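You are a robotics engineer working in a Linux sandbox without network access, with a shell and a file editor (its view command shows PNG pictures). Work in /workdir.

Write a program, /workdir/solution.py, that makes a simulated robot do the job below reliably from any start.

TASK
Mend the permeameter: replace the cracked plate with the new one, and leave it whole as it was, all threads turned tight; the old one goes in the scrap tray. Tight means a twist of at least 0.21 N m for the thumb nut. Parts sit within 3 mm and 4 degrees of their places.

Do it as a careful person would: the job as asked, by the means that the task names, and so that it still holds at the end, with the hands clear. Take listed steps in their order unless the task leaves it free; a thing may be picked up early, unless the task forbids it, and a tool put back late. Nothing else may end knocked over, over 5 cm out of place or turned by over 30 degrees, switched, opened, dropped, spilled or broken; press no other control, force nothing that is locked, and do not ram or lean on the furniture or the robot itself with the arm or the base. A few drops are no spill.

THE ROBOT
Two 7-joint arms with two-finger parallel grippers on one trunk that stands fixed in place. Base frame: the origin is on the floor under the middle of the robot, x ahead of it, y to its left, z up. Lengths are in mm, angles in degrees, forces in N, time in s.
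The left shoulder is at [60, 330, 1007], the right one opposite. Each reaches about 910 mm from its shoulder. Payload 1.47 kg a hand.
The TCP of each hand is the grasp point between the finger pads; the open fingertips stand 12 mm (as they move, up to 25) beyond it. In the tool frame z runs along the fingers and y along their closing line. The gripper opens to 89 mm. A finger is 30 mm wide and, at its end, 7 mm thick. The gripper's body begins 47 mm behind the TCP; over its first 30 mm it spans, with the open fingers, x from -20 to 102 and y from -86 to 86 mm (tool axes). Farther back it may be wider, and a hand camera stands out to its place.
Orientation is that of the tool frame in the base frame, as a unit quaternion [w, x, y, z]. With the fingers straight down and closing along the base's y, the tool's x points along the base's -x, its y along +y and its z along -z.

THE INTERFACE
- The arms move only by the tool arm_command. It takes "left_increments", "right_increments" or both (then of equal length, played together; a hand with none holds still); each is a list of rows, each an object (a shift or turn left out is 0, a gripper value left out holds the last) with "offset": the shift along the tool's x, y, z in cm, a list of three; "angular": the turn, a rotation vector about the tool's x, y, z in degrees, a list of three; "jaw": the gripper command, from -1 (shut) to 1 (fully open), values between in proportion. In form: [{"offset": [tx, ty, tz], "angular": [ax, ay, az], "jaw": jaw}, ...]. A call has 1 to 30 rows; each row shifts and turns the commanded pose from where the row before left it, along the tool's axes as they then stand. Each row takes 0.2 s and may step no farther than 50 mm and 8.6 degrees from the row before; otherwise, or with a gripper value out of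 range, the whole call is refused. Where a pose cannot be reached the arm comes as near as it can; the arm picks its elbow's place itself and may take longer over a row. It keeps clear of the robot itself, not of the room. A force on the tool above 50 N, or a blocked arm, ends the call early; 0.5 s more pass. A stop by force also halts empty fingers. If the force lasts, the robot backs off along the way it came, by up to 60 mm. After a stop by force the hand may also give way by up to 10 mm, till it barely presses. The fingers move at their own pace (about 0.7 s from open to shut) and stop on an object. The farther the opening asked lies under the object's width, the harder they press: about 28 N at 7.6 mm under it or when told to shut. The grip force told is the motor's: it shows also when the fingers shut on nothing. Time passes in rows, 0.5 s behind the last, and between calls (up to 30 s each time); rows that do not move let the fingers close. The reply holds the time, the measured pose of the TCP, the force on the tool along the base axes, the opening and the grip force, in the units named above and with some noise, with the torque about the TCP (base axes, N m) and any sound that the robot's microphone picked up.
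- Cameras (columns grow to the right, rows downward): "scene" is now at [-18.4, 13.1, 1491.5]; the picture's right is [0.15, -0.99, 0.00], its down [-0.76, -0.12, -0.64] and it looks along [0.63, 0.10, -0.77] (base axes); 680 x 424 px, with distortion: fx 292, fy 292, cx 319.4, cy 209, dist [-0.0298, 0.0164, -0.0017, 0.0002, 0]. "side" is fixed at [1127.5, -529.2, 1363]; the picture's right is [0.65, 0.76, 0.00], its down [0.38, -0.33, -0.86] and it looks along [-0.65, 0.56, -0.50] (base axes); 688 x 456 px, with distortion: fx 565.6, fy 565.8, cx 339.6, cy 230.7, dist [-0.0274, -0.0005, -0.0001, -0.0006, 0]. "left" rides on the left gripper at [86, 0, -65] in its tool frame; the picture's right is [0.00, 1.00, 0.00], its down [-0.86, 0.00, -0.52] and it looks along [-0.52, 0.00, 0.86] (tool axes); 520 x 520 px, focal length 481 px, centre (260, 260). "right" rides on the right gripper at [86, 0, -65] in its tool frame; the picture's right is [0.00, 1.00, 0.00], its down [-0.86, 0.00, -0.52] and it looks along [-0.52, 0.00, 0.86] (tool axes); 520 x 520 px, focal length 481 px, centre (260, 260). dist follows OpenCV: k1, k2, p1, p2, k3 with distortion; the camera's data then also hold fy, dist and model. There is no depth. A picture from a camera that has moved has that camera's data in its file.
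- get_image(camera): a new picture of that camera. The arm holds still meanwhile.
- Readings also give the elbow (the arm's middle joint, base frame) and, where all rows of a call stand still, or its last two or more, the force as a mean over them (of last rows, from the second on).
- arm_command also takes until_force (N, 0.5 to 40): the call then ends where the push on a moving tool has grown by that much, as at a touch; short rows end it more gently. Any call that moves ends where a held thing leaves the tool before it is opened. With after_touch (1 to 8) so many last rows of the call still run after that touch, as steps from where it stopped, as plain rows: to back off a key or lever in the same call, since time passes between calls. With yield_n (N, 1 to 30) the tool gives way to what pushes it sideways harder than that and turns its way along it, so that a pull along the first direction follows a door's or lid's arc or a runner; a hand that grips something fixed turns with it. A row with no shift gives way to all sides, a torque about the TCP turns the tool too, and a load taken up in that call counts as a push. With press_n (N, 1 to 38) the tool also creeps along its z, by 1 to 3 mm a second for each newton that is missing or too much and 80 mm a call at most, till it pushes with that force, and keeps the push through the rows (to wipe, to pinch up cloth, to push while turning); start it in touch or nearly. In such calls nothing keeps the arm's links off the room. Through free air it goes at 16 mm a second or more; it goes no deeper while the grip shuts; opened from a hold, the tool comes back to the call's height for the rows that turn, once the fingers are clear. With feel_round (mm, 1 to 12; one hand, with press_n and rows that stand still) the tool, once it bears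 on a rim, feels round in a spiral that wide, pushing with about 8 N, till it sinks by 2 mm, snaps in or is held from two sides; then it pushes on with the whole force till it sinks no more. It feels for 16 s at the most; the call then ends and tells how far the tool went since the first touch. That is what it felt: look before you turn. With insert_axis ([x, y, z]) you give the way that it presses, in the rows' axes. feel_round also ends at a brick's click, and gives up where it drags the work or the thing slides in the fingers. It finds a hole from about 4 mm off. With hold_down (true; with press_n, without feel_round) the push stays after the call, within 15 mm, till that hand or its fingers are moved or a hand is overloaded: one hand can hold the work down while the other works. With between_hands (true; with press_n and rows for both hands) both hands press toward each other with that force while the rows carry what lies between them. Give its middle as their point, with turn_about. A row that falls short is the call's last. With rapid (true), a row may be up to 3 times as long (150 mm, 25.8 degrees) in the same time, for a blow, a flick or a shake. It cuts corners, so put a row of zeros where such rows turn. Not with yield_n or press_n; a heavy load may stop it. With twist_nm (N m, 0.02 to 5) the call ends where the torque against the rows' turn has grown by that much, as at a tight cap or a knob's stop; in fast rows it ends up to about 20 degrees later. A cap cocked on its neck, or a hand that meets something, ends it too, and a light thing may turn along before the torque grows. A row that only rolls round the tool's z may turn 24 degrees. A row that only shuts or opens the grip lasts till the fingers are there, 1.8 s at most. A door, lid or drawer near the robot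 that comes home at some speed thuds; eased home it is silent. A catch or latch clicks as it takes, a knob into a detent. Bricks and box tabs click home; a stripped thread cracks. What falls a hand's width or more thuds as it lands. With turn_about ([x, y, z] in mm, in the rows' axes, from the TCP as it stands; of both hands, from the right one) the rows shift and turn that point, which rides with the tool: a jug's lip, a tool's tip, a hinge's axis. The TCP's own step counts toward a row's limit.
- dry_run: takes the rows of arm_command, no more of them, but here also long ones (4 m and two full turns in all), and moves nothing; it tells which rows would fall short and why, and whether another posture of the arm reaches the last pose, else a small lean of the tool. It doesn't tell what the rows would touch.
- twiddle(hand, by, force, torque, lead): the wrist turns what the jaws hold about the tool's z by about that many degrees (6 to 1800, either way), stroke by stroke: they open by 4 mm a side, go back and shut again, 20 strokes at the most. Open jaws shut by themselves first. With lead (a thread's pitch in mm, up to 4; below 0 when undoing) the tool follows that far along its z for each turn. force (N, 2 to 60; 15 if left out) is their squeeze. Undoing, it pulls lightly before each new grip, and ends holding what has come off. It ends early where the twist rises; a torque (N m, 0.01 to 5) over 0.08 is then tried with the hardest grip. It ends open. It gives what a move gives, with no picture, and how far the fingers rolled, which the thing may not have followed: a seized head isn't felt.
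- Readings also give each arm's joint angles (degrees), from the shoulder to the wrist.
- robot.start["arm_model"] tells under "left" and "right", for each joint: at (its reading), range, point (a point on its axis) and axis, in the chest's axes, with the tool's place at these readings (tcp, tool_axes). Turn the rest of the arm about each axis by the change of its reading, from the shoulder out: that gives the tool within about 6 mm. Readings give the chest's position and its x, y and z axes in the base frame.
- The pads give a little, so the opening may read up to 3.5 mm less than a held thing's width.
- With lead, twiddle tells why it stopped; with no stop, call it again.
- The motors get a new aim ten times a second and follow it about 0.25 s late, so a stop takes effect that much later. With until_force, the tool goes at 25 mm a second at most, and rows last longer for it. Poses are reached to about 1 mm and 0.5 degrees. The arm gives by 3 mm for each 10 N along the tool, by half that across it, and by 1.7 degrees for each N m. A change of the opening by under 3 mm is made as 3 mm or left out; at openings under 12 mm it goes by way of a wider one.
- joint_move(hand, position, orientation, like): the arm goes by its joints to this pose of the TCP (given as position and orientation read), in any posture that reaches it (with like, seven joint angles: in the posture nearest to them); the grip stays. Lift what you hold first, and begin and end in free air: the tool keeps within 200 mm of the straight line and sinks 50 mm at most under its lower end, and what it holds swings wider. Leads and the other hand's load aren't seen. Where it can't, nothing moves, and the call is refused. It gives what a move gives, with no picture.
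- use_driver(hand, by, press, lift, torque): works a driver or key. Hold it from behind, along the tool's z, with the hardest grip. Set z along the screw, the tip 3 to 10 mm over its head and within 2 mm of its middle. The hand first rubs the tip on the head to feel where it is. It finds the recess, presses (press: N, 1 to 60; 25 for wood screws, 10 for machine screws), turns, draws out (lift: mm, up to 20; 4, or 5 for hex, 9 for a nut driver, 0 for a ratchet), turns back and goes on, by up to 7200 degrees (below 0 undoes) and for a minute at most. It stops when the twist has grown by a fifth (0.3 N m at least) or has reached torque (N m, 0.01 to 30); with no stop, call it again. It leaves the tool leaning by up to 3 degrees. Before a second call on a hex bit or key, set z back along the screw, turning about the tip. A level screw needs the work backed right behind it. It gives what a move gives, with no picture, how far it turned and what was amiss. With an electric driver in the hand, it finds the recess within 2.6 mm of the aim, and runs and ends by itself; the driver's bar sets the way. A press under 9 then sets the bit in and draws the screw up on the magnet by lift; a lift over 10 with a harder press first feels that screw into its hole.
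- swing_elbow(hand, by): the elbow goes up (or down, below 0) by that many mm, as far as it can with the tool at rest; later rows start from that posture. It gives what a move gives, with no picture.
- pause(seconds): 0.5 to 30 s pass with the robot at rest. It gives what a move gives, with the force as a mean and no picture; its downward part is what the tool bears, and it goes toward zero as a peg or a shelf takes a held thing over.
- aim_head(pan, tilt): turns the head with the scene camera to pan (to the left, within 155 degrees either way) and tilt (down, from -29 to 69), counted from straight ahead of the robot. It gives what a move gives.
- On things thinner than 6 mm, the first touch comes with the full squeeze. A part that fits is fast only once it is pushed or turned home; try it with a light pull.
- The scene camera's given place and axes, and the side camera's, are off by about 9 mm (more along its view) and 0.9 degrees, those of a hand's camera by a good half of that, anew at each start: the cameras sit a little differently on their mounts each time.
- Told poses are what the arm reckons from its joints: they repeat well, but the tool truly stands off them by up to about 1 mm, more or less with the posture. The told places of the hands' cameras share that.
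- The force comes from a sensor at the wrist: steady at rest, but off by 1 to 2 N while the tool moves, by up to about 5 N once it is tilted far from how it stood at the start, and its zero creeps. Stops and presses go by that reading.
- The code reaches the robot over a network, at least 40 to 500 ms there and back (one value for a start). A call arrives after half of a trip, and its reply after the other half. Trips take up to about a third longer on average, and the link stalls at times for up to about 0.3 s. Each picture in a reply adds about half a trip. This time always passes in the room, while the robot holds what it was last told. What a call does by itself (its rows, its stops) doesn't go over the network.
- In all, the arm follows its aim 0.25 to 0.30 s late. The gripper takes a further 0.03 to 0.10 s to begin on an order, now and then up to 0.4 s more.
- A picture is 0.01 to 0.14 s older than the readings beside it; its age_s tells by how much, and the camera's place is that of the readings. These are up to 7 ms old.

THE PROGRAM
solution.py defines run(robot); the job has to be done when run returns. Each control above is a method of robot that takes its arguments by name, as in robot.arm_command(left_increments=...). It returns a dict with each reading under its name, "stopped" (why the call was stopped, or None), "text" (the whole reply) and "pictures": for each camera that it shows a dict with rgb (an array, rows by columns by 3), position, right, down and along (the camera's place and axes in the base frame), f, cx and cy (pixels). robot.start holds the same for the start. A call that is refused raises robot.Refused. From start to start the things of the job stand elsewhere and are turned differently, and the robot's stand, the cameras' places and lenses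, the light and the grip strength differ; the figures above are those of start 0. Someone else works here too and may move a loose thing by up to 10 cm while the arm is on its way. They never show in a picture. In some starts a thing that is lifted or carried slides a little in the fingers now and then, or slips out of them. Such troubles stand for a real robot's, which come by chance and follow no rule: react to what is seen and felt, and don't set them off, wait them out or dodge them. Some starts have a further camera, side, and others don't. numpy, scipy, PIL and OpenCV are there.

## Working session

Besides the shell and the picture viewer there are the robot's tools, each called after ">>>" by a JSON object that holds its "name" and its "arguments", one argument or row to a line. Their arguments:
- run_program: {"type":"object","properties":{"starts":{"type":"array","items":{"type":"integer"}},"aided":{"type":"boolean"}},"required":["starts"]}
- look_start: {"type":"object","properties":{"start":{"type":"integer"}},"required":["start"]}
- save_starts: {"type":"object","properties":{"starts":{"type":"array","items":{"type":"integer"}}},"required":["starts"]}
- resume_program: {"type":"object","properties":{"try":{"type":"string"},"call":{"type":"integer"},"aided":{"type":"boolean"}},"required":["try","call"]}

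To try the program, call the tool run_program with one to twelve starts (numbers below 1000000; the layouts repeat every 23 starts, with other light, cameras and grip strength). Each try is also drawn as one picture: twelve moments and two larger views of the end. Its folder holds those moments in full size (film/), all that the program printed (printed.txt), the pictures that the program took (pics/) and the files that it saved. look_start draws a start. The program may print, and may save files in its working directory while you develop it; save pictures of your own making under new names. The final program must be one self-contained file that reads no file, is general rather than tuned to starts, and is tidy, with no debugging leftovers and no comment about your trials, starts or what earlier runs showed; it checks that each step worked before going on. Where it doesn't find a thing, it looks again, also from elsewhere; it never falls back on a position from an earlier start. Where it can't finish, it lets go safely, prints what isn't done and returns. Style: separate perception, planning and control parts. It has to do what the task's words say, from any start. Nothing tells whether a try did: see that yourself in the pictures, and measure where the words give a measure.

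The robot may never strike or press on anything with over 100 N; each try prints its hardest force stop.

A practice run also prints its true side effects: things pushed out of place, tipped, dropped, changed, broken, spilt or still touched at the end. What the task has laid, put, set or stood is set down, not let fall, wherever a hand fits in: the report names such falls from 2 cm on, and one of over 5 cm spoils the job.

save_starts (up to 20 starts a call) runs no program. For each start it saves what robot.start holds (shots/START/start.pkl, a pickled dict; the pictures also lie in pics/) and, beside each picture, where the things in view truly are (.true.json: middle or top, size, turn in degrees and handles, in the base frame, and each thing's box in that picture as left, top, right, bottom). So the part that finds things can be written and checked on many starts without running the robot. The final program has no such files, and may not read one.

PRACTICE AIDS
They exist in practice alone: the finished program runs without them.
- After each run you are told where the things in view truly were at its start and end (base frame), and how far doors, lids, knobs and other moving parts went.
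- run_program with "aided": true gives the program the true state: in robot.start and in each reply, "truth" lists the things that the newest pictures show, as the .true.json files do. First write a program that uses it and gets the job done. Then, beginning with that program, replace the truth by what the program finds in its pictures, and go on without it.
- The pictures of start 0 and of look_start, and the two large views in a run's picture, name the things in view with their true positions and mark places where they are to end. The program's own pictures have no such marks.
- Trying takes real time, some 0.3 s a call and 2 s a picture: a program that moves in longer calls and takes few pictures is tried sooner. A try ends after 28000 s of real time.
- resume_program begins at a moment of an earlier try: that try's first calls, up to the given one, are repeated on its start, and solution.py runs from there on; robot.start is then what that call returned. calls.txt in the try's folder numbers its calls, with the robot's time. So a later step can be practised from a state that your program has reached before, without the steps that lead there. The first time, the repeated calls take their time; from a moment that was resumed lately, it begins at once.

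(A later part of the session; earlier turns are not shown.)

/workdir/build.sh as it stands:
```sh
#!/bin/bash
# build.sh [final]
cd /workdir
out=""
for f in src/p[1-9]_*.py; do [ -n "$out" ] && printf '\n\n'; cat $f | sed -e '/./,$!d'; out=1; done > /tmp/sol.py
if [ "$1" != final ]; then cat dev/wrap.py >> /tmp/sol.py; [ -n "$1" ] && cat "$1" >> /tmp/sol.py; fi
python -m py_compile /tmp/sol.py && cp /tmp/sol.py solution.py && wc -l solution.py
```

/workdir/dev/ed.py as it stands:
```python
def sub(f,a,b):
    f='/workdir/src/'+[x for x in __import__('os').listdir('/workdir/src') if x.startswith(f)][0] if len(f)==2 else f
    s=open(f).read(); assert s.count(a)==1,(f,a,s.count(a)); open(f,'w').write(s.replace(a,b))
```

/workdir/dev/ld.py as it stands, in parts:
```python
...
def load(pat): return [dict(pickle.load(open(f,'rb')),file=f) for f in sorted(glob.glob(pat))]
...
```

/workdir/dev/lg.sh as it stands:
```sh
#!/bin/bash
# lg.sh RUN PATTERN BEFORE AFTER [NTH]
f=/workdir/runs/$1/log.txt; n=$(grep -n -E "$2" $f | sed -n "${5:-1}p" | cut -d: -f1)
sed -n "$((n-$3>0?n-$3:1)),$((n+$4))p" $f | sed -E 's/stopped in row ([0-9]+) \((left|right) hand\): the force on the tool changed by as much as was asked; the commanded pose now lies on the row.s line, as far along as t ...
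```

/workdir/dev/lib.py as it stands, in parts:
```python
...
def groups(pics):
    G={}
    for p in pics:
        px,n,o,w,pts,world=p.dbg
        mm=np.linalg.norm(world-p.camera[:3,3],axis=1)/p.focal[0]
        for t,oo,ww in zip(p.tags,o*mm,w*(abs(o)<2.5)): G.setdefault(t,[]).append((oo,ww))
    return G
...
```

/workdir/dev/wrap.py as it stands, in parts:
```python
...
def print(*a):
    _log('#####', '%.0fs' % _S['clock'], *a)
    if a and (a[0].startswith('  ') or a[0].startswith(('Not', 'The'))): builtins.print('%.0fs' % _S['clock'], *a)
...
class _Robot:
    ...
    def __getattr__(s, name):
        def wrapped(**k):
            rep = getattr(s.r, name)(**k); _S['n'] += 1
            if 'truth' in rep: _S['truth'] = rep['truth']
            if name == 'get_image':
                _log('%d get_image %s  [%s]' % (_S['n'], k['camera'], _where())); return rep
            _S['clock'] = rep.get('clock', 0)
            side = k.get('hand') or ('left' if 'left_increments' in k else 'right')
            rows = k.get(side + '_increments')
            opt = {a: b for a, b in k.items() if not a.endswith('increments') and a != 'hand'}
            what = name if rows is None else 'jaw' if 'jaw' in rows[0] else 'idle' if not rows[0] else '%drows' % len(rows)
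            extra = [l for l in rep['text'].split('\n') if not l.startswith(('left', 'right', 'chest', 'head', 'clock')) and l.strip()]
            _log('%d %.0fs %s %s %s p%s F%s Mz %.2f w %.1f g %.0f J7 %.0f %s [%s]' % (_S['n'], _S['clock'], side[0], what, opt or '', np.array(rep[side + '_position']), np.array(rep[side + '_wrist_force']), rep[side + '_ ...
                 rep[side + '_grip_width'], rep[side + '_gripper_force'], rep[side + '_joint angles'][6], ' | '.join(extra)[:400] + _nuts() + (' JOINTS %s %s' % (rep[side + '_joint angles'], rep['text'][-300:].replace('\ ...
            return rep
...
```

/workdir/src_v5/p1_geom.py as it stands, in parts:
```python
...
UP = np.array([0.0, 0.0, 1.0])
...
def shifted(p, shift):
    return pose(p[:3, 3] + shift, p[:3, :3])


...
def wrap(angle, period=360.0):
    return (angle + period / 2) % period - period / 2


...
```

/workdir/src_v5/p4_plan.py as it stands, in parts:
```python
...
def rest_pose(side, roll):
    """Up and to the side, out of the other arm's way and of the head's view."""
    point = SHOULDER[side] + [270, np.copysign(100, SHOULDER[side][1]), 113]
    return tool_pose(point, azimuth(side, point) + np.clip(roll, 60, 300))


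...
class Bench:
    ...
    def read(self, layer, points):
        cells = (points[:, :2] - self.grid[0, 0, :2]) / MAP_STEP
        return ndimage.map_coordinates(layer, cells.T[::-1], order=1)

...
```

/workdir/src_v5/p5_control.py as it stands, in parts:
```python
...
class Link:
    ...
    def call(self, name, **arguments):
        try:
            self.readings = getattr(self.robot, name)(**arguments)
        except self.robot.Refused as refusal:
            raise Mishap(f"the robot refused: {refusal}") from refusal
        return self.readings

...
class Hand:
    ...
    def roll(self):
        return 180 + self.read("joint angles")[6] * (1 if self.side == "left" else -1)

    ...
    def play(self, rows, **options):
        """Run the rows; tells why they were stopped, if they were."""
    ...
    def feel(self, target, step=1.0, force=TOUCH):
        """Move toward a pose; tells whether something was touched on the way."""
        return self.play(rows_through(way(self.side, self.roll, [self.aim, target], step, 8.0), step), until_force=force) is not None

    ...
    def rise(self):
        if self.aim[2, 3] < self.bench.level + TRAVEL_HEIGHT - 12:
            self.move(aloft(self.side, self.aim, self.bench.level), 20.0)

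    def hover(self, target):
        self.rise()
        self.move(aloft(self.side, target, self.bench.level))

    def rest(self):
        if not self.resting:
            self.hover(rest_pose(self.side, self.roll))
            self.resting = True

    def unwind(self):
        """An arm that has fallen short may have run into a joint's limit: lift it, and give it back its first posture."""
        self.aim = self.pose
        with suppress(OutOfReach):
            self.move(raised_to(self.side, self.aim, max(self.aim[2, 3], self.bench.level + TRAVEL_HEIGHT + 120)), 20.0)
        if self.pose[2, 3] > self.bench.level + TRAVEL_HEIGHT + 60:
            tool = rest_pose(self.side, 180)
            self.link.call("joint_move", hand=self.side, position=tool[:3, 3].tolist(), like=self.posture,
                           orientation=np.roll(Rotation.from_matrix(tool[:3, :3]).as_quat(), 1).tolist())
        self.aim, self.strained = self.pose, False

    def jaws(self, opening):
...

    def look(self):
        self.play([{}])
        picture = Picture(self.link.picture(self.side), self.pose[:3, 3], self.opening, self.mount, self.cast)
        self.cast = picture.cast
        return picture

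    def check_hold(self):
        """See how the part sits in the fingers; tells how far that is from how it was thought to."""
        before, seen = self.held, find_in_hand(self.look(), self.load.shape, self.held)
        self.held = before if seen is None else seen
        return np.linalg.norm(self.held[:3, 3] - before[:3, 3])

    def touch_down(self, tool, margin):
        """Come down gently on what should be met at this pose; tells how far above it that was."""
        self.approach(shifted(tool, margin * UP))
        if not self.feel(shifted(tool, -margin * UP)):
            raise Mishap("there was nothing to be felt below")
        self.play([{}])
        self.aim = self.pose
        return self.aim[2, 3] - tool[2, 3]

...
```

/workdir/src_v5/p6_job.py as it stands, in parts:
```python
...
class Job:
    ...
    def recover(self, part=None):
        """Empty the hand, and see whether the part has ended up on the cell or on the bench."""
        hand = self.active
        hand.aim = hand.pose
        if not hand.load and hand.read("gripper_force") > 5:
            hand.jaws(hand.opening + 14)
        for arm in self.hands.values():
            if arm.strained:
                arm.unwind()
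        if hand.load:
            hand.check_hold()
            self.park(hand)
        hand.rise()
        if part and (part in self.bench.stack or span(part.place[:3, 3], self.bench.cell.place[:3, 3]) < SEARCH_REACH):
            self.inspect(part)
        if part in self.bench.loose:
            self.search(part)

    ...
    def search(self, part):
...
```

```bash
cd /workdir && sed -n 175,260p runs/026_start25/log.txt | sed -E 's/JOINTS (\[[^]]*\]).*\[([a-z_<]+)\]$/J\1 [\2]/; s/  +/ /g' | grep -v -E "idle.*\[(look|touch_down)|get_image" | cut -c1-200; cat dev/e17.py
```

```text
136 621s l 8rows p[704.1 -70.1 972.2] F[-1.2 0.7 0.6] Mz 0.01 w 67.3 g 0 J7 25 J[175.3, -72.2, -90.4, 62.2, -84.6, 74.0, 24.6] [follow<move<hover<views]
137 622s l 8rows p[708. -66.8 975.2] F[-1.1 1.1 0.9] Mz -0.01 w 67.3 g 0 J7 28 J[175.1, -71.1, -92.1, 61.6, -82.4, 72.7, 27.7] [follow<move<hover<views]
138 627s l 22rows p[ 331.3 430.3 1121.5] F[-0.6 0.2 0.4] Mz 0.01 w 67.3 g 0 J7 84 [follow<move<hover<rest]
139 629s r aim_head {'pan': 0, 'tilt': 48} p[ 329.8 -430.1 1120.1] F[-0.1 -0.6 -0.3] Mz 0.02 w 88.7 g 0 J7 -102 [look_from_head<clues<search<scrap]
141 637s l 25rows p[ 732.5 -153.4 964.8] F[-1.4 0.8 0.6] Mz 0.02 w 67.3 g 0 J7 -4 [follow<move<hover<views]
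 find #143: scrap at [ 760.2 -171.1 739.1] yaw 89.9 tilt 0.0 sup 1.00/136 pur 1.00 ERR [ 0.2 -1.1] z -0.9 yaw -0.1 
144 642s l 9rows p[636. 90.4 911.6] F[-0.7 0.1 0.3] Mz 0.01 w 67.3 g 0 J7 -70 [follow<move<hover<over_seat]
145 643s l jaw p[636. 90. 911.3] F[-0.8 0.4 0.1] Mz 0.01 w 67.3 g 0 J7 -70 [jaws<over_seat<inspect<take_out]
 find_cell #147: cell at [635.4 89.8 738.8] yaw 89.1 tilt 0.0 sup 0.96/225 pur 1.00 ERR [ 0.2 -0.8] z -1.2 yaw 0.1 
 find_on_cell #147: cracked plate at [635.2 89.6 760.8] yaw 89.1 tilt 0.0 sup 0.93/55 pur 1.00 ERR [-0.8 -0.4] z -1.2 
148 652s l 30rows {'until_force': 5.0} p[636. 89.9 794.2] F[-0.4 0.2 0.4] Mz 0.00 w 67.3 g 0 J7 -70 [feel<approach<touch_down<grasp]
149 653s l 3rows {'until_force': 5.0} p[636.1 89.7 782.2] F[-0.3 0.4 0.1] Mz 0.01 w 67.3 g 0 J7 -70 [feel<approach<touch_down<grasp]
150 656s l 11rows {'until_force': 3.5} p[636.3 89.9 777.1] F[-0.7 0.2 1. ] Mz 0.00 w 67.3 g 0 J7 -70 stopped in row 10 (left hand): the force on the tool changed by as much as was asked; the commanded
152 658s l 1rows p[634.5 89.9 784.2] F[-0.7 0.2 0. ] Mz 0.00 w 67.3 g 0 J7 -70 [follow<move<grasp<take_out]
153 660s l jaw p[634.7 89.8 784.7] F[-0.9 0.1 0.4] Mz 0.00 w 53.9 g 28 J7 -70 [jaws<shut_on<grasp<take_out]
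154 664s l 16rows {'until_force': 10.0} p[635. 89.4 815.1] F[-0.5 0.1 0.1] Mz 0.01 w 53.9 g 28 J7 -70 [feel<take_out<scrap]
 find_in_hand #156: cracked plate at [634.8 89. 792. ] yaw 89.0 tilt 0.0 sup 0.74/170 pur 0.82 ERR [-0.2 -1. ] z 0.0 held [ 0.4 0.1 22.8] change [ 0.4 0.1 -0.4]
157 674s l 26rows p[642.3 -62.1 795.2] F[-0.5 0.1 0. ] Mz 0.00 w 53.9 g 27 J7 -22 [follow<carry<park<scrap]
158 676s l 6rows {'until_force': 5.0} p[642.4 -62.2 771.2] F[-0.5 0. 0.1] Mz 0.00 w 53.9 g 28 J7 -22 [feel<approach<touch_down<put_down]
159 679s l 23rows {'until_force': 3.5} p[642.9 -62.2 762.8] F[-0.7 0. 0.8] Mz 0.01 w 53.9 g 28 J7 -22 stopped in row 13 (left hand): the force on the tool changed by as much as was asked; the commande
161 682s l jaw p[642.9 -62.2 762.8] F[-0.6 -0.2 0.4] Mz 0.00 w 66.7 g 0 J7 -22 [jaws<let_go<put_down<park]
162 684s l 3rows p[642.8 -61.7 782.7] F[-0.3 0. 0. ] Mz 0.01 w 66.7 g 0 J7 -22 [follow<move<put_down<park]
163 686s l 7rows p[642.4 -61.2 910.3] F[-0.5 -0.1 0.1] Mz 0.00 w 66.7 g 0 J7 -22 [follow<move<rise<put_down]
164 691s l 21rows p[ 329.1 431.1 1118.7] F[-0.5 -0.1 -0.3] Mz 0.00 w 66.7 g 0 J7 -4 [follow<move<hover<rest]
165 696s r 19rows p[634.6 -26.1 909.5] F[-0.1 -0.2 -0.9] Mz 0.02 w 88.7 g 0 J7 -133 [follow<move<hover<views]
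 find #167: cracked plate at [644.8 -66. 731.8] yaw 126.1 tilt 0.0 sup 0.97/64 pur 1.00 ERR [ 1.8 -4. ] z -8.2 
168 700s r 9rows p[613. 31.2 908.7] F[ 0.4 -1.1 -0.9] Mz 0.00 w 88.7 g 0 J7 -59 [follow<move<hover<views]
 find #170: cracked plate at [640.3 -67.3 733.8] yaw 126.1 tilt 0.0 sup 0.95/37 pur 0.97 ERR [-2.7 -5.3] z -6.2 
171 704s r 9rows p[662.2 -53.5 910.6] F[ 0. -0.2 -0.7] Mz 0.02 w 88.7 g 0 J7 -13 [follow<move<hover<views]
 find #173: cracked plate at [639.4 -61. 731.2] yaw 126.1 tilt 0.0 sup 0.97/64 pur 1.00 ERR [-3.6 1. ] z -8.8 
174 709s r 9rows p[ 694.1 -147.2 910.1] F[ 0.1 -0.3 -0.6] Mz 0.01 w 88.7 g 0 J7 42 [follow<move<hover<views]
 find #176: cracked plate at [641.5 -57.3 734.4] yaw 126.1 tilt 0.0 sup 0.93/43 pur 1.00 ERR [-1.5 4.7] z -5.6 
177 713s r 9rows p[ 658. -118.3 910.4] F[ 0.3 0. -0.4] Mz 0.01 w 88.7 g 0 J7 105 [follow<move<hover<views]
 find #179: cracked plate at [647. -59.6 732.4] yaw 126.1 tilt 0.0 sup 1.00/80 pur 1.00 ERR [4. 2.4] z -7.6 
 calibrate 5 mount [ 2.3 1.5 -8.9] [0.2 0.1 0.3] sup 0.98 [643.3 -62.3 739.8]
180 716s r jaw p[ 658.1 -118.1 910.5] F[ 0. 0. -0.7] Mz 0.01 w 66.7 g 0 J7 105 [jaws<pick<fetch<scrap]
181 721s r 17rows p[642.7 -62.8 910.4] F[-0.1 -0.4 -0.8] Mz 0.01 w 66.7 g 0 J7 -12 [follow<move<hover<line_up]
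 find #183: cracked plate at [643.4 -62.1 738.7] yaw 126.1 tilt 0.0 sup 0.94/64 pur 1.00 ERR [ 0.4 -0.1] z -1.3 
184 724s r 1rows p[642.6 -62.5 910.7] F[ 0. -0.1 -0.4] Mz 0.01 w 66.7 g 0 J7 -12 [follow<move<hover<line_up]
185 725s r 5rows p[642.3 -62.9 817.2] F[ 0.5 -0.2 0.1] Mz 0.01 w 66.7 g 0 J7 -15 [follow<move<line_up<pick]
 find #187: cracked plate at [643.4 -62.5 739. ] yaw 126.1 tilt 0.0 sup 0.98/122 pur 1.00 ERR [ 0.4 -0.5] z -1.0 
188 731s r 14rows {'until_force': 5.0} p[643. -62.9 763.3] F[ 0.1 0.3 -0.4] Mz 0.01 w 66.7 g 0 J7 -16 [feel<approach<touch_down<grasp]
189 733s r 11rows {'until_force': 3.5} p[643.4 -62.6 759.7] F[-0.1 -0.2 -0.1] Mz 0.02 w 66.7 g 0 J7 -16 stopped in row 6 (right hand): the force on the tool changed by as much as was asked; the comman
191 735s r 1rows p[643.3 -62.7 762.9] F[ 0.1 0.3 -0.5] Mz 0.02 w 66.7 g 0 J7 -16 [follow<move<grasp<pick]
192 736s r jaw p[643.3 -63.1 762.9] F[ 0.3 -0.5 0. ] Mz 0.00 w 53.1 g 28 J7 -15 [jaws<shut_on<grasp<pick]
193 738s r 4rows p[642.8 -62.5 775.1] F[ 0.1 0. -0.8] Mz 0.02 w 53.1 g 28 J7 -15 [follow<move<pick<fetch]
 find_in_hand #195: cracked plate at [644.3 -62.9 751.8] yaw -155.5 tilt 0.0 sup 0.91/122 pur 1.00 ERR [ 1.3 -0.9] z -0.2 held [ 0.2 0.8 23.3] change [ 1. 0.8 -0.3]
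196 747s r 28rows p[ 758.3 -170. 797. ] F[ 0.3 -0.1 -0.9] Mz 0.01 w 53.1 g 28 J7 -10 [follow<carry<scrap]
197 749s r 5rows {'until_force': 5.0} p[ 758.8 -170.8 777.5] F[ 0.3 -0.1 -0.8] Mz 0.01 w 53.1 g 28 J7 -10 [feel<approach<touch_down<put_down]
198 752s r 23rows {'until_force': 3.5} p[ 759.1 -169.9 766.8] F[ 0.2 0.1 -0.1] Mz 0.02 w 53.1 g 28 J7 -10 stopped in row 14 (right hand): the force on the tool changed by as much as was asked; the com
200 755s r jaw p[ 759.2 -169.9 766.8] F[ 0.1 0.1 -0.3] Mz 0.01 w 66.7 g 0 J7 -10 [jaws<let_go<put_down<scrap]
201 756s r 3rows p[ 759.2 -170.7 787.2] F[-0.1 0.2 -0.4] Mz 0.00 w 66.7 g 0 J7 -10 [follow<move<put_down<scrap]
202 759s r 7rows p[ 759.5 -170.5 911.1] F[ 0.4 -0.1 -0.1] Mz 0.03 w 66.7 g 0 J7 -8 [follow<move<rise<put_down]
203 760s r 3rows p[ 782.8 -166.6 989.8] F[ 0.1 0.2 -0.3] Mz 0.01 w 66.7 g 0 J7 -8 [follow<move<hover<views]
 find #205: scrap at [ 759.8 -170.1 738.8] yaw 90.1 tilt 0.0 sup 1.00/91 pur 0.98 ERR [-0.2 -0.1] z -1.2 yaw 0.1 
206 763s r 1rows p[ 787.2 -165. 973.1] F[-0.1 0.6 1. ] Mz 0.00 w 66.7 g 0 J7 -8 [follow<move<hover<views]

_LAY = {0: [591, -49], 1: [678, -1], 2: [636, 90], 3: [625, 219], 4: [676, 17], 5: [720, 185], 6: [735, 257], 7: [688, 149], 8: [630, 101], 9: [606, 156], 10: [646, 20], 11: [668, 74], 12: [650, 212], 13: [664, 161], 14: [627, 206], 15: [671, 209], 16: [657, 128], 17: [665, 178], 18: [738, 140], 19: [703, 154], 20: [703, 132], 21: [681, 180], 22: [708, 164]}
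def _layout(robot):
    c = [t for t in robot.start['truth'] if t['name'] == 'cell head'][0]['centre']
    return min(_LAY, key=lambda k: span(_LAY[k], c))
_survey = Job.survey
def _s(job):
    _survey(job)
    if _layout(job.link.robot) in (2, 10):
        job.main.unwind(); builtins.print('unwound', job.main.read('joint angles'), job.main.posture)
Job.survey = _s
```

```bash
cd /workdir && for r in runs/02[0-6]_*; do if grep -q "tighten the thumb" $r/log.txt 2>/dev/null; then python - $r <<'E'
import sys,re,numpy as np
r=sys.argv[1]; L=open(r+'/log.txt').read().split('\n')
ys=[];t=None
for l in L:
    if 'tighten the thumb' in l and t is None: t=len(ys)
    m=re.search(r'find_cell #\d+: cell at \[\s*([-\d.]+)\s+([-\d.]+).*?yaw ([-\d.]+)',l)
    if m: ys.append([float(x) for x in m.groups()])
ys=np.array(ys); d=np.diff(ys[:,2]); d=(d+90)%180-90
print(r[5:], 'before %.1f'%d[:t].sum(), 'total %.1f'%d.sum(), 'shift %.1f'%np.hypot(*(ys[-1]-ys[0])[:2]), 'steps', np.round(d[t:][np.abs(d[t:])>1.5],0))
E
fi; done
```

```text
026_start18 before 0.0 total -0.3 shift 0.3 steps []
026_start24 before -0.9 total -1.5 shift 2.1 steps []
026_start25 before -0.2 total -0.2 shift 0.5 steps []
026_start26 before 0.3 total -0.2 shift 0.9 steps []
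026_start27 before -0.1 total -0.6 shift 1.2 steps []
026_start28 before 0.4 total -2.0 shift 1.7 steps [-2.]
026_start29 before -1.9 total -3.3 shift 4.0 steps []
026_start30 before -0.1 total -0.1 shift 1.2 steps []
026_start31 before 0.0 total -12.7 shift 9.3 steps [-10.]
026_start32 before 0.2 total -0.1 shift 1.1 steps []
026_start33 before 0.0 total -0.2 shift 0.3 steps []
026_start38 before 0.1 total -0.2 shift 0.3 steps []
```

```bash
cd /workdir && python - <<'E'
exec(open('/workdir/dev/ed.py').read())
sub('p5', '''        if not self.feel(shifted(tool, -margin * UP)):''', '''        if not self.feel(shifted(tool, -(margin + 3) * UP)):''')
sub('p5', '''    def look(self):
        self.play([{}])
''', '''    def look(self):
        """A picture from the hand at rest. The aim is also drawn to the measured pose, from which stops and presses part it."""
        self.play([{}])
        self.aim = shifted(self.aim, 0.5 * (self.pose - self.aim)[:3, 3])
''')
sub('p5', '''    def hover(self, target):
        self.rise()
''', '''    def hover(self, target):
        if self.strained:
            self.unwind()
        self.rise()
''')
sub('p5', '''TRAVEL_HEIGHT + 60:''', '''TRAVEL_HEIGHT + 45:''')
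sub('p6', '''        for arm in self.hands.values():
            if arm.strained:
                arm.unwind()
        if hand.load:
            hand.check_hold()
''', '''        if hand.strained:
            hand.unwind()
        if hand.load:
            hand.check_hold()
''')
s=open('dev/wrap.py').read()
s=s.replace("g %.0f J7 %.0f %s [%s]'","g %.0f J %s %s [%s]'").replace("rep[side + '_joint angles'][6], ' | '","','.join('%.0f' % rep[side + '_joint angles'][j] for j in (0, 1, 2, 6)), ' | '")
open('dev/wrap.py','w').write(s)
E
./build.sh
```

```text
1712 solution.py
```

```bash
cd /workdir && python - <<'E'
exec(open('/workdir/dev/ed.py').read())
sub('p5', '''            tool = rest_pose(self.side, 180)
            self.link.call("joint_move", hand=self.side, position=tool[:3, 3].tolist(), like=self.posture,
                           orientation=np.roll(Rotation.from_matrix(tool[:3, :3]).as_quat(), 1).tolist())
''', '''            tool = rest_pose(self.side, 180)
            with suppress(Mishap):
                self.link.call("joint_move", hand=self.side, position=tool[:3, 3].tolist(), like=self.posture,
                               orientation=np.roll(Rotation.from_matrix(tool[:3, :3]).as_quat(), 1).tolist())
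''')
E
./build.sh
```

```text
1713 solution.py
```

>>> {"name": "run_program", "arguments": {
  "starts": [46,57,58,59,60,62,40,42,43,44,45,47],
  "aided": true
}}

```text
start 46: the program ran to its end; ended at 1661 s after 532 calls; force stops 0; side effects: none; picture: runs/027_start46/film.png
truly, at the start (base frame, mm): cell base middle [598.0, -42.0, 795.0], turned 43.0 degrees; new plate middle [600.0, 135.0, 744.0], turned -49.0 degrees; brass soil ring middle [591.0, -49.0, 791.0], turned 43.0 degrees; cell head middle [591.0, -49.0, 832.0], turned 43.0 degrees; thumb nut middle [554.0, -83.0, 841.0], turned 43.0 degrees; thumb nut middle [627.0, -15.0, 841.0], turned 43.0 degrees; cracked plate middle [591.0, -49.0, 766.0], turned 43.0 degrees; scrap top [804.0, 101.0, 744.0], turned -1.0 degrees; cell leaflet middle [582.0, 397.0, 873.0], turned -7.0 degrees
truly, at the end (base frame, mm): cell base middle [598.0, -43.0, 795.0], turned 40.0 degrees; new plate middle [591.0, -50.0, 766.0], turned -49.0 degrees; brass soil ring middle [591.0, -50.0, 791.0], turned 80.0 degrees; cell head middle [591.0, -50.0, 832.0], turned 40.0 degrees; thumb nut middle [552.0, -82.0, 841.0], turned 58.0 degrees; thumb nut middle [629.0, -18.0, 841.0], turned 14.0 degrees; cracked plate middle [804.0, 102.0, 748.0], turned 22.0 degrees; scrap top [804.0, 101.0, 744.0], turned -1.0 degrees; cell leaflet middle [582.0, 397.0, 873.0], turned -7.0 degrees
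1661s The permeameter is mended.
calls 532 sim 1660.9 real 2266

start 57: the program ran to its end; ended at 1657 s after 532 calls; force stops 0; side effects: none; picture: runs/027_start57/film.png
truly, at the start (base frame, mm): cell base middle [677.0, 69.0, 795.0], turned -26.0 degrees; new plate middle [572.0, -55.0, 744.0], turned 87.0 degrees; brass soil ring middle [668.0, 73.0, 791.0], turned -26.0 degrees; cell head middle [668.0, 73.0, 832.0], turned -26.0 degrees; thumb nut middle [623.0, 95.0, 841.0], turned -26.0 degrees; thumb nut middle [713.0, 52.0, 841.0], turned -26.0 degrees; cracked plate middle [668.0, 73.0, 766.0], turned -26.0 degrees; scrap top [725.0, -136.0, 744.0], turned -75.0 degrees; scrap tray middle [725.0, -136.0, 754.0], turned -75.0 degrees
truly, at the end (base frame, mm): cell base middle [677.0, 69.0, 795.0], turned -26.0 degrees; new plate middle [669.0, 73.0, 766.0], turned 97.0 degrees; brass soil ring middle [668.0, 74.0, 791.0], turned -27.0 degrees; cell head middle [668.0, 74.0, 832.0], turned -26.0 degrees; thumb nut middle [623.0, 96.0, 841.0], turned -106.0 degrees; thumb nut middle [713.0, 51.0, 841.0], turned 16.0 degrees; cracked plate middle [726.0, -137.0, 748.0], turned -8.0 degrees; scrap top [725.0, -136.0, 744.0], turned -75.0 degrees
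1657s The permeameter is mended.
calls 532 sim 1657.0 real 2242

start 58: the program ran to its end; ended at 1692 s after 539 calls; force stops 0; side effects: none; picture: runs/027_start58/film.png
truly, at the start (base frame, mm): cell base middle [645.0, 203.0, 795.0], turned -125.0 degrees; new plate middle [759.0, 1.0, 744.0], turned 113.0 degrees; brass soil ring middle [650.0, 212.0, 791.0], turned -125.0 degrees; cell head middle [650.0, 212.0, 832.0], turned -125.0 degrees; thumb nut middle [679.0, 253.0, 841.0], turned -125.0 degrees; thumb nut middle [622.0, 170.0, 841.0], turned -125.0 degrees; cracked plate middle [650.0, 211.0, 766.0], turned -125.0 degrees; scrap top [760.0, -170.0, 744.0], turned -90.0 degrees
truly, at the end (base frame, mm): cell base middle [644.0, 204.0, 795.0], turned -124.0 degrees; new plate middle [650.0, 211.0, 766.0], turned -146.0 degrees; brass soil ring middle [650.0, 212.0, 791.0], turned -125.0 degrees; cell head middle [649.0, 211.0, 832.0], turned -125.0 degrees; thumb nut middle [678.0, 253.0, 841.0], turned -149.0 degrees; thumb nut middle [622.0, 171.0, 841.0], turned 103.0 degrees; cracked plate middle [760.0, -170.0, 748.0], turned -174.0 degrees; scrap top [760.0, -170.0, 744.0], turned -90.0 degrees
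1692s The permeameter is mended.
calls 539 sim 1692.2 real 2229

start 59: the program ran to its end; ended at 1144 s after 502 calls; force stops 0; side effects: none; picture: runs/027_start59/film.png
truly, at the start (base frame, mm): cell base middle [662.0, 151.0, 795.0], turned -101.0 degrees; new plate middle [605.0, -35.0, 744.0], turned -70.0 degrees; brass soil ring middle [664.0, 161.0, 791.0], turned -101.0 degrees; cell head middle [664.0, 161.0, 832.0], turned -101.0 degrees; thumb nut middle [674.0, 210.0, 841.0], turned -101.0 degrees; thumb nut middle [654.0, 112.0, 841.0], turned -101.0 degrees; cracked plate middle [664.0, 161.0, 766.0], turned -101.0 degrees; scrap top [760.0, -170.0, 744.0], turned -90.0 degrees
truly, at the end (base frame, mm): cell base middle [662.0, 151.0, 795.0], turned -101.0 degrees; new plate middle [605.0, -35.0, 744.0], turned -70.0 degrees; brass soil ring middle [660.0, 143.0, 802.0], turned -106.0 degrees; cell head middle [585.0, 369.0, 761.0], turned -56.0 degrees; thumb nut middle [552.0, 153.0, 748.0], turned 114.0 degrees; thumb nut middle [720.0, 296.0, 748.0], turned 116.0 degrees; cracked plate middle [664.0, 160.0, 766.0], turned -101.0 degrees; scrap top [760.0, -170.0, 744.0], turned -90.0 degrees
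550s   the soil ring slipped out of the fingers
670s   the soil ring is nowhere to be seen
788s   the soil ring is nowhere to be seen
906s   the soil ring is nowhere to be seen
1022s   the soil ring is nowhere to be seen
1139s   the soil ring is nowhere to be seen
1144s Not done: take off the soil ring; put the cracked plate in the scrap tray; put on the new plate; put on the soil ring; put on the head; put on the thumb nut; put on the thumb nut; tighten the thumb nuts
calls 502 sim 1143.5 real 1396

start 60: the program ran to its end; ended at 1635 s after 623 calls; force stops 0; side effects: none; picture: runs/027_start60/film.png
truly, at the start (base frame, mm): cell base middle [621.0, 198.0, 795.0], turned -125.0 degrees; new plate middle [806.0, 264.0, 744.0], turned 171.0 degrees; brass soil ring middle [627.0, 207.0, 791.0], turned -125.0 degrees; cell head middle [627.0, 207.0, 832.0], turned -125.0 degrees; thumb nut middle [656.0, 247.0, 841.0], turned -125.0 degrees; thumb nut middle [598.0, 166.0, 841.0], turned -125.0 degrees; cracked plate middle [627.0, 207.0, 766.0], turned -125.0 degrees; scrap top [661.0, -59.0, 744.0], turned 133.0 degrees; scrap tray middle [661.0, -59.0, 754.0], turned 133.0 degrees
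truly, at the end (base frame, mm): cell base middle [621.0, 199.0, 795.0], turned -124.0 degrees; new plate middle [628.0, 206.0, 766.0], turned -128.0 degrees; brass soil ring middle [627.0, 206.0, 791.0], turned -112.0 degrees; cell head middle [627.0, 207.0, 832.0], turned -124.0 degrees; thumb nut middle [655.0, 248.0, 841.0], turned -156.0 degrees; thumb nut middle [599.0, 165.0, 841.0], turned 138.0 degrees; cracked plate middle [660.0, -60.0, 748.0], turned -173.0 degrees; scrap top [661.0, -59.0, 744.0], turned 133.0 degrees
734s   the new plate does not sit in its seat
851s   the soil ring lies where this hand can't grip it
1635s The permeameter is mended.
calls 623 sim 1635.1 real 2205

start 62: the program ran to its end; ended at 1536 s after 573 calls; force stops 0; side effects: none; picture: runs/027_start62/film.png
truly, at the start (base frame, mm): cell base middle [660.0, 118.0, 795.0], turned -70.0 degrees; new plate middle [778.0, -33.0, 744.0], turned 70.0 degrees; brass soil ring middle [657.0, 128.0, 791.0], turned -70.0 degrees; cell head middle [657.0, 128.0, 832.0], turned -70.0 degrees; thumb nut middle [640.0, 175.0, 841.0], turned -70.0 degrees; thumb nut middle [674.0, 81.0, 841.0], turned -70.0 degrees; cracked plate middle [657.0, 128.0, 766.0], turned -70.0 degrees; scrap top [760.0, -170.0, 744.0], turned -90.0 degrees
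truly, at the end (base frame, mm): cell base middle [660.0, 118.0, 795.0], turned -71.0 degrees; new plate middle [657.0, 128.0, 766.0], turned 29.0 degrees; brass soil ring middle [657.0, 128.0, 791.0], turned -81.0 degrees; cell head middle [657.0, 128.0, 832.0], turned -71.0 degrees; thumb nut middle [640.0, 175.0, 841.0], turned 82.0 degrees; thumb nut middle [673.0, 81.0, 841.0], turned 4.0 degrees; cracked plate middle [762.0, -170.0, 748.0], turned -44.0 degrees; scrap top [760.0, -170.0, 744.0], turned -90.0 degrees
686s   the fingers closed to 39 mm, not on the new plate
1536s The permeameter is mended.
calls 573 sim 1536.4 real 2105

start 40: the program ran to its end; ended at 1529 s after 522 calls; force stops 0; side effects: none; picture: runs/027_start40/film.png
truly, at the start (base frame, mm): cell base middle [663.0, 168.0, 795.0], turned -100.0 degrees; new plate middle [552.0, 24.0, 744.0], turned -60.0 degrees; brass soil ring middle [665.0, 178.0, 791.0], turned -100.0 degrees; cell head middle [665.0, 178.0, 832.0], turned -100.0 degrees; thumb nut middle [673.0, 227.0, 841.0], turned -100.0 degrees; thumb nut middle [656.0, 129.0, 841.0], turned -100.0 degrees; cracked plate middle [665.0, 178.0, 766.0], turned -100.0 degrees; scrap top [760.0, -120.0, 744.0], turned -90.0 degrees
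truly, at the end (base frame, mm): cell base middle [652.0, 167.0, 795.0], turned -88.0 degrees; new plate middle [653.0, 177.0, 766.0], turned -120.0 degrees; brass soil ring middle [653.0, 178.0, 791.0], turned -87.0 degrees; cell head middle [652.0, 178.0, 832.0], turned -88.0 degrees; thumb nut middle [650.0, 227.0, 841.0], turned -26.0 degrees; thumb nut middle [654.0, 127.0, 841.0], turned 100.0 degrees; cracked plate middle [761.0, -120.0, 748.0], turned -52.0 degrees; scrap top [760.0, -120.0, 744.0], turned -90.0 degrees
1529s The permeameter is mended.
calls 522 sim 1528.8 real 2130

start 42: the program ran to its end; ended at 1650 s after 573 calls; force stops 0; side effects: none; picture: runs/027_start42/film.png
truly, at the start (base frame, mm): cell base middle [705.0, 145.0, 795.0], turned -75.0 degrees; new plate middle [690.0, -45.0, 744.0], turned 75.0 degrees; brass soil ring middle [702.0, 154.0, 791.0], turned -75.0 degrees; cell head middle [702.0, 154.0, 832.0], turned -75.0 degrees; thumb nut middle [689.0, 203.0, 841.0], turned -75.0 degrees; thumb nut middle [716.0, 106.0, 841.0], turned -75.0 degrees; cracked plate middle [702.0, 154.0, 766.0], turned -75.0 degrees; scrap top [760.0, -170.0, 744.0], turned -90.0 degrees; scrap tray middle [760.0, -170.0, 754.0], turned -90.0 degrees
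truly, at the end (base frame, mm): cell base middle [705.0, 145.0, 795.0], turned -76.0 degrees; new plate middle [703.0, 155.0, 766.0], turned 29.0 degrees; brass soil ring middle [703.0, 155.0, 791.0], turned -16.0 degrees; cell head middle [703.0, 154.0, 832.0], turned -76.0 degrees; thumb nut middle [690.0, 203.0, 841.0], turned 84.0 degrees; thumb nut middle [715.0, 106.0, 841.0], turned 37.0 degrees; cracked plate middle [761.0, -172.0, 748.0], turned -51.0 degrees; scrap top [760.0, -170.0, 744.0], turned -90.0 degrees
1650s The permeameter is mended.
calls 573 sim 1650.1 real 2185

start 43: the program ran to its end; ended at 1674 s after 562 calls; force stops 0; side effects: none; picture: runs/027_start43/film.png
truly, at the start (base frame, mm): cell base middle [697.0, 124.0, 795.0], turned -130.0 degrees; new plate middle [601.0, -20.0, 744.0], turned -171.0 degrees; brass soil ring middle [703.0, 132.0, 791.0], turned -130.0 degrees; cell head middle [703.0, 132.0, 832.0], turned -130.0 degrees; thumb nut middle [736.0, 170.0, 841.0], turned -130.0 degrees; thumb nut middle [671.0, 93.0, 841.0], turned -130.0 degrees; cracked plate middle [703.0, 132.0, 766.0], turned -130.0 degrees; scrap top [820.0, -78.0, 744.0], turned 37.0 degrees
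truly, at the end (base frame, mm): cell base middle [697.0, 125.0, 795.0], turned -130.0 degrees; new plate middle [703.0, 131.0, 766.0], turned -88.0 degrees; brass soil ring middle [703.0, 132.0, 791.0], turned 110.0 degrees; cell head middle [703.0, 131.0, 832.0], turned -130.0 degrees; thumb nut middle [735.0, 171.0, 841.0], turned -154.0 degrees; thumb nut middle [671.0, 94.0, 841.0], turned -165.0 degrees; cracked plate middle [819.0, -81.0, 748.0], turned 98.0 degrees; scrap top [820.0, -78.0, 744.0], turned 37.0 degrees
827s   the soil ring was not held well
1674s The permeameter is mended.
calls 562 sim 1673.5 real 2199

start 44: the program ran to its end; ended at 1488 s after 529 calls; force stops 0; side effects: none; picture: runs/027_start44/film.png
truly, at the start (base frame, mm): cell base middle [689.0, 174.0, 795.0], turned -42.0 degrees; new plate middle [558.0, -102.0, 744.0], turned -106.0 degrees; brass soil ring middle [681.0, 180.0, 791.0], turned -42.0 degrees; cell head middle [681.0, 180.0, 832.0], turned -42.0 degrees; thumb nut middle [644.0, 214.0, 841.0], turned -42.0 degrees; thumb nut middle [718.0, 147.0, 841.0], turned -42.0 degrees; cracked plate middle [681.0, 180.0, 766.0], turned -42.0 degrees; scrap top [760.0, -170.0, 744.0], turned -90.0 degrees; scrap tray middle [760.0, -170.0, 754.0], turned -90.0 degrees
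truly, at the end (base frame, mm): cell base middle [688.0, 174.0, 795.0], turned -42.0 degrees; new plate middle [681.0, 180.0, 766.0], turned -108.0 degrees; brass soil ring middle [681.0, 180.0, 791.0], turned 58.0 degrees; cell head middle [682.0, 181.0, 832.0], turned -42.0 degrees; thumb nut middle [644.0, 214.0, 841.0], turned 103.0 degrees; thumb nut middle [718.0, 147.0, 841.0], turned 113.0 degrees; cracked plate middle [761.0, -170.0, 748.0], turned -52.0 degrees; scrap top [760.0, -170.0, 744.0], turned -90.0 degrees
1488s The permeameter is mended.
calls 529 sim 1487.9 real 2034

start 45: the program ran to its end; ended at 1492 s after 492 calls; force stops 0; side effects: none; picture: runs/027_start45/film.png
truly, at the start (base frame, mm): cell base middle [712.0, 155.0, 795.0], turned -68.0 degrees; new plate middle [549.0, 59.0, 744.0], turned -99.0 degrees; brass soil ring middle [708.0, 164.0, 791.0], turned -68.0 degrees; cell head middle [708.0, 164.0, 832.0], turned -68.0 degrees; thumb nut middle [689.0, 211.0, 841.0], turned -68.0 degrees; thumb nut middle [727.0, 118.0, 841.0], turned -68.0 degrees; cracked plate middle [708.0, 164.0, 766.0], turned -68.0 degrees; scrap top [634.0, -137.0, 744.0], turned 79.0 degrees; scrap tray middle [634.0, -137.0, 754.0], turned 79.0 degrees
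truly, at the end (base frame, mm): cell base middle [711.0, 155.0, 795.0], turned -69.0 degrees; new plate middle [708.0, 164.0, 766.0], turned -139.0 degrees; brass soil ring middle [707.0, 165.0, 791.0], turned -89.0 degrees; cell head middle [707.0, 164.0, 832.0], turned -69.0 degrees; thumb nut middle [689.0, 211.0, 841.0], turned 72.0 degrees; thumb nut middle [725.0, 118.0, 841.0], turned 85.0 degrees; cracked plate middle [632.0, -135.0, 748.0], turned -39.0 degrees; scrap top [634.0, -137.0, 744.0], turned 79.0 degrees
1492s The permeameter is mended.
calls 492 sim 1491.5 real 2076

start 47: the program ran to its end; ended at 1457 s after 469 calls; force stops 0; side effects: none; picture: runs/027_start47/film.png
truly, at the start (base frame, mm): cell base middle [685.0, -8.0, 795.0], turned -47.0 degrees; new plate middle [589.0, -243.0, 744.0], turned -162.0 degrees; brass soil ring middle [678.0, -1.0, 791.0], turned -47.0 degrees; cell head middle [678.0, -1.0, 832.0], turned -47.0 degrees; thumb nut middle [644.0, 36.0, 841.0], turned -47.0 degrees; thumb nut middle [712.0, -37.0, 841.0], turned -47.0 degrees; cracked plate middle [678.0, -1.0, 766.0], turned -47.0 degrees; scrap top [760.0, -270.0, 744.0], turned -90.0 degrees
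truly, at the end (base frame, mm): cell base middle [683.0, -10.0, 795.0], turned -51.0 degrees; new plate middle [677.0, -2.0, 766.0], turned 138.0 degrees; brass soil ring middle [677.0, -1.0, 791.0], turned -51.0 degrees; cell head middle [677.0, -2.0, 832.0], turned -51.0 degrees; thumb nut middle [646.0, 37.0, 841.0], turned 105.0 degrees; thumb nut middle [708.0, -41.0, 841.0], turned 61.0 degrees; cracked plate middle [760.0, -272.0, 748.0], turned 4.0 degrees; scrap top [760.0, -270.0, 744.0], turned -90.0 degrees
1457s The permeameter is mended.
calls 469 sim 1457.3 real 2086
```

```bash
cd /workdir && ls runs | tail -13 && W=200 dev/lg.sh 027_start59 "##### .*slipped" 12 22
```

```text
026_start38
027_start40
027_start42
027_start43
027_start44
027_start45
027_start46
027_start47
027_start57
027_start58
027_start59
027_start60
027_start62
 find_cell #115: cell at [664.4 160.6 739.9] yaw 78.6 tilt 0.0 sup 0.99/258 pur 1.00 ERR [ 0.3 -0.9] z -0.1 yaw -0.4 
 find_on_cell #115: brass soil ring at [663.8 160.5 770.9] yaw 78.6 tilt 0.0 sup 0.97/163 pur 1.00 ERR [ 0.8 -0.5] z -0.1 
116 540s l 26rows u5.0 p[664.7 160.4 810.5] F[0.5 0.6 0.4] Mz 0.00 w 66.4 g 0 J 1,42,19,-76 [feel<approach<grasp<take_out]
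117 542s l jaw p[664.4 160.2 810.1] F[0. 0.8 0.5] Mz 0.00 w 54.0 g 28 J 1,42,19,-76 [jaws<shut_on<grasp<take_out]
118 545s l 12rows u10.0 p[664.6 160.3 832.8] F[ 0.5 0.8 -1.7] Mz -0.01 w 54.0 g 28 J 1,40,20,-77 [feel<take_out<take_off]
 find_in_hand #120: brass soil ring at [664.4 160.4 794.5] yaw 78.9 tilt 0.0 sup 0.94/293 pur 1.00 ERR [ 0.4 -0.6] z 1.5 held [-0.1 0.2 38. ] change [-0.1 0.2 -0.6]
121 549s l 30rows p[641.1 177.2 881.5] F[0.6 0.8 0.3] Mz 0.00 w 38.4 g 0 J 2,30,16,-52 stopped in row 10 (left hand): the held thing left the tool [follow<carry<park<take_off]
122 550s l jaw p[641.2 177.1 881. ] F[0.5 0.7 0.5] Mz 0.00 w 66.4 g 0 J 2,30,16,-52 [jaws<let_go<follow<carry]
##### 550s the soil ring slipped out of the fingers
123 551s l 2rows p[640.8 177.5 912.5] F[0.6 1. 0.1] Mz 0.00 w 66.4 g 0 J 2,28,16,-52 [follow<move<rise<recover]
124 553s l 4rows p[664.1 160.4 912.5] F[0.5 0.5 0.6] Mz -0.01 w 66.4 g 0 J 1,35,21,-79 [follow<move<hover<over_seat]
125 553s l jaw p[664.3 160.8 912.7] F[0.4 0.7 0.7] Mz 0.00 w 66.4 g 0 J 1,35,21,-79 [jaws<over_seat<inspect<recover]
 find_cell #127: cell at [664.3 160.3 739.9] yaw 78.6 tilt 0.0 sup 0.97/234 pur 1.00 ERR [ 0.3 -1.1] z -0.1 yaw -0.4 
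 find_on_cell #127: brass soil ring NONE 
128 557s l 11rows p[714.7 156.9 990. ] F[0.5 1. 0.9] Mz 0.00 w 66.4 g 0 J 13,48,5,2 [follow<move<hover<views]
 find #130: brass soil ring NONE 
131 561s l 8rows p[ 665.4 71.9 1040.5] F[0.3 0.6 0.3] Mz 0.00 w 66.4 g 0 J 17,45,15,-48 [follow<move<hover<views]
 find #133: brass soil ring NONE 
134 566s l 15rows p[ 714.4 257.7 1041.2] F[0.3 0.3 0.2] Mz -0.01 w 66.4 g 0 J 8,45,-5,51 [follow<move<hover<views]
 find #136: brass soil ring NONE 
137 571s l 15rows p[ 329.7 430.6 1120.9] F[0.6 0.4 0.8] Mz 0.00 w 66.4 g 0 J -2,-37,-12,59 [follow<move<hover<rest]
138 572s r aim_head {'pan': 0, 'tilt': 48} p[ 329.9 -429.8 1119.8] F[-0.2 -0.3 0.9] Mz 0.01 w 88.8 g 0 J 8,-38,-18,-107 [look_from_head<clues<search<recover]
```

```bash
cd /workdir && cat dev/show.py | head -30; python dev/show.py 027_start59 127 130 133 136; python - <<'E'
import pickle
t=pickle.load(open('/workdir/runs/027_start59/p127.pkl','rb'))['truth']
print([x for x in t if 'ring' in x['name']])
E
```

```text
# show.py RUNDIR n n n ...  : pictures with the fits drawn in
import sys,json,pickle
exec(open('/workdir/dev/lib.py').read())
def data(run,n):
    calls=[int(l.split()[0]) for l in open(f'{run}/calls.txt') if 'get_image' in l]
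    f=sorted((g for g in glob.glob(f'{run}/pics/*.png') if '/000_' not in g),key=lambda g:int(os.path.basename(g).split('_')[0]))[calls.index(n)];d=json.load(open(f[:-4]+'.json'));d['rgb']=cv2.imread(f)[:,:,::-1].copy();return d
def pic(run,n):
    e=pickle.load(open(f'{run}/p{n:03d}.pkl','rb'));p=Picture(data(run,n),e['tcp'],e['w'],e['mount'],e.get('cast'));p.truth=e['truth'];return p
def fits(run):
    f=open(f'{run}/fits.pkl','rb');out=[]
    while True:
        try: out.append(pickle.load(f))
        except EOFError: return out
def overlay(im,p,shape,place,k,col=(0,255,0)):
    pts,_=visible_edges(p,shape,place)
    for q in (p.project(apply(place,pts))+0.5)*k-0.5: cv2.circle(im,tuple(int(v*16) for v in q),14,col,-1,cv2.LINE_AA,4)
def base(run,n,k=1):
    return cv2.resize(np.uint8(255*(data(run,n)['rgb'][:,:,::-1]/255)**0.75),None,fx=k,fy=k,interpolation=cv2.INTER_CUBIC)
if __name__=='__main__':
    ims=[];labs=[]
    for a in sys.argv[1:]:
        if not a.isdigit(): run='/workdir/runs/'+a;F=fits(run);continue
        n=int(a);im=base(run,n);p=pic(run,n)
        for name,m,screens,place,prisms,args in F:
            if m==n and place is not None:
                p.screens=[(pl,[Prism(*q) for q in ps]) for pl,ps in screens]
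                overlay(im,p,Shape([Prism(*q) for q in prisms],'',None,20),place,1,{'find_cell':(0,255,255),'find_in_hand':(255,0,255)}.get(name,(0,255,0)))
        ims.append(im);labs.append(f'{run[-12:]} #{n}')
    sheet(ims,min(len(ims),3),labels=labs)
[{'name': 'brass soil ring', 'centre': [660.0, 143.0, 802.0], 'size': [54.0, 54.0, 40.0], 'yaw': -106.0, 'tilt': 77, 'foot_top_z': [771.0, 833.0]}]
```

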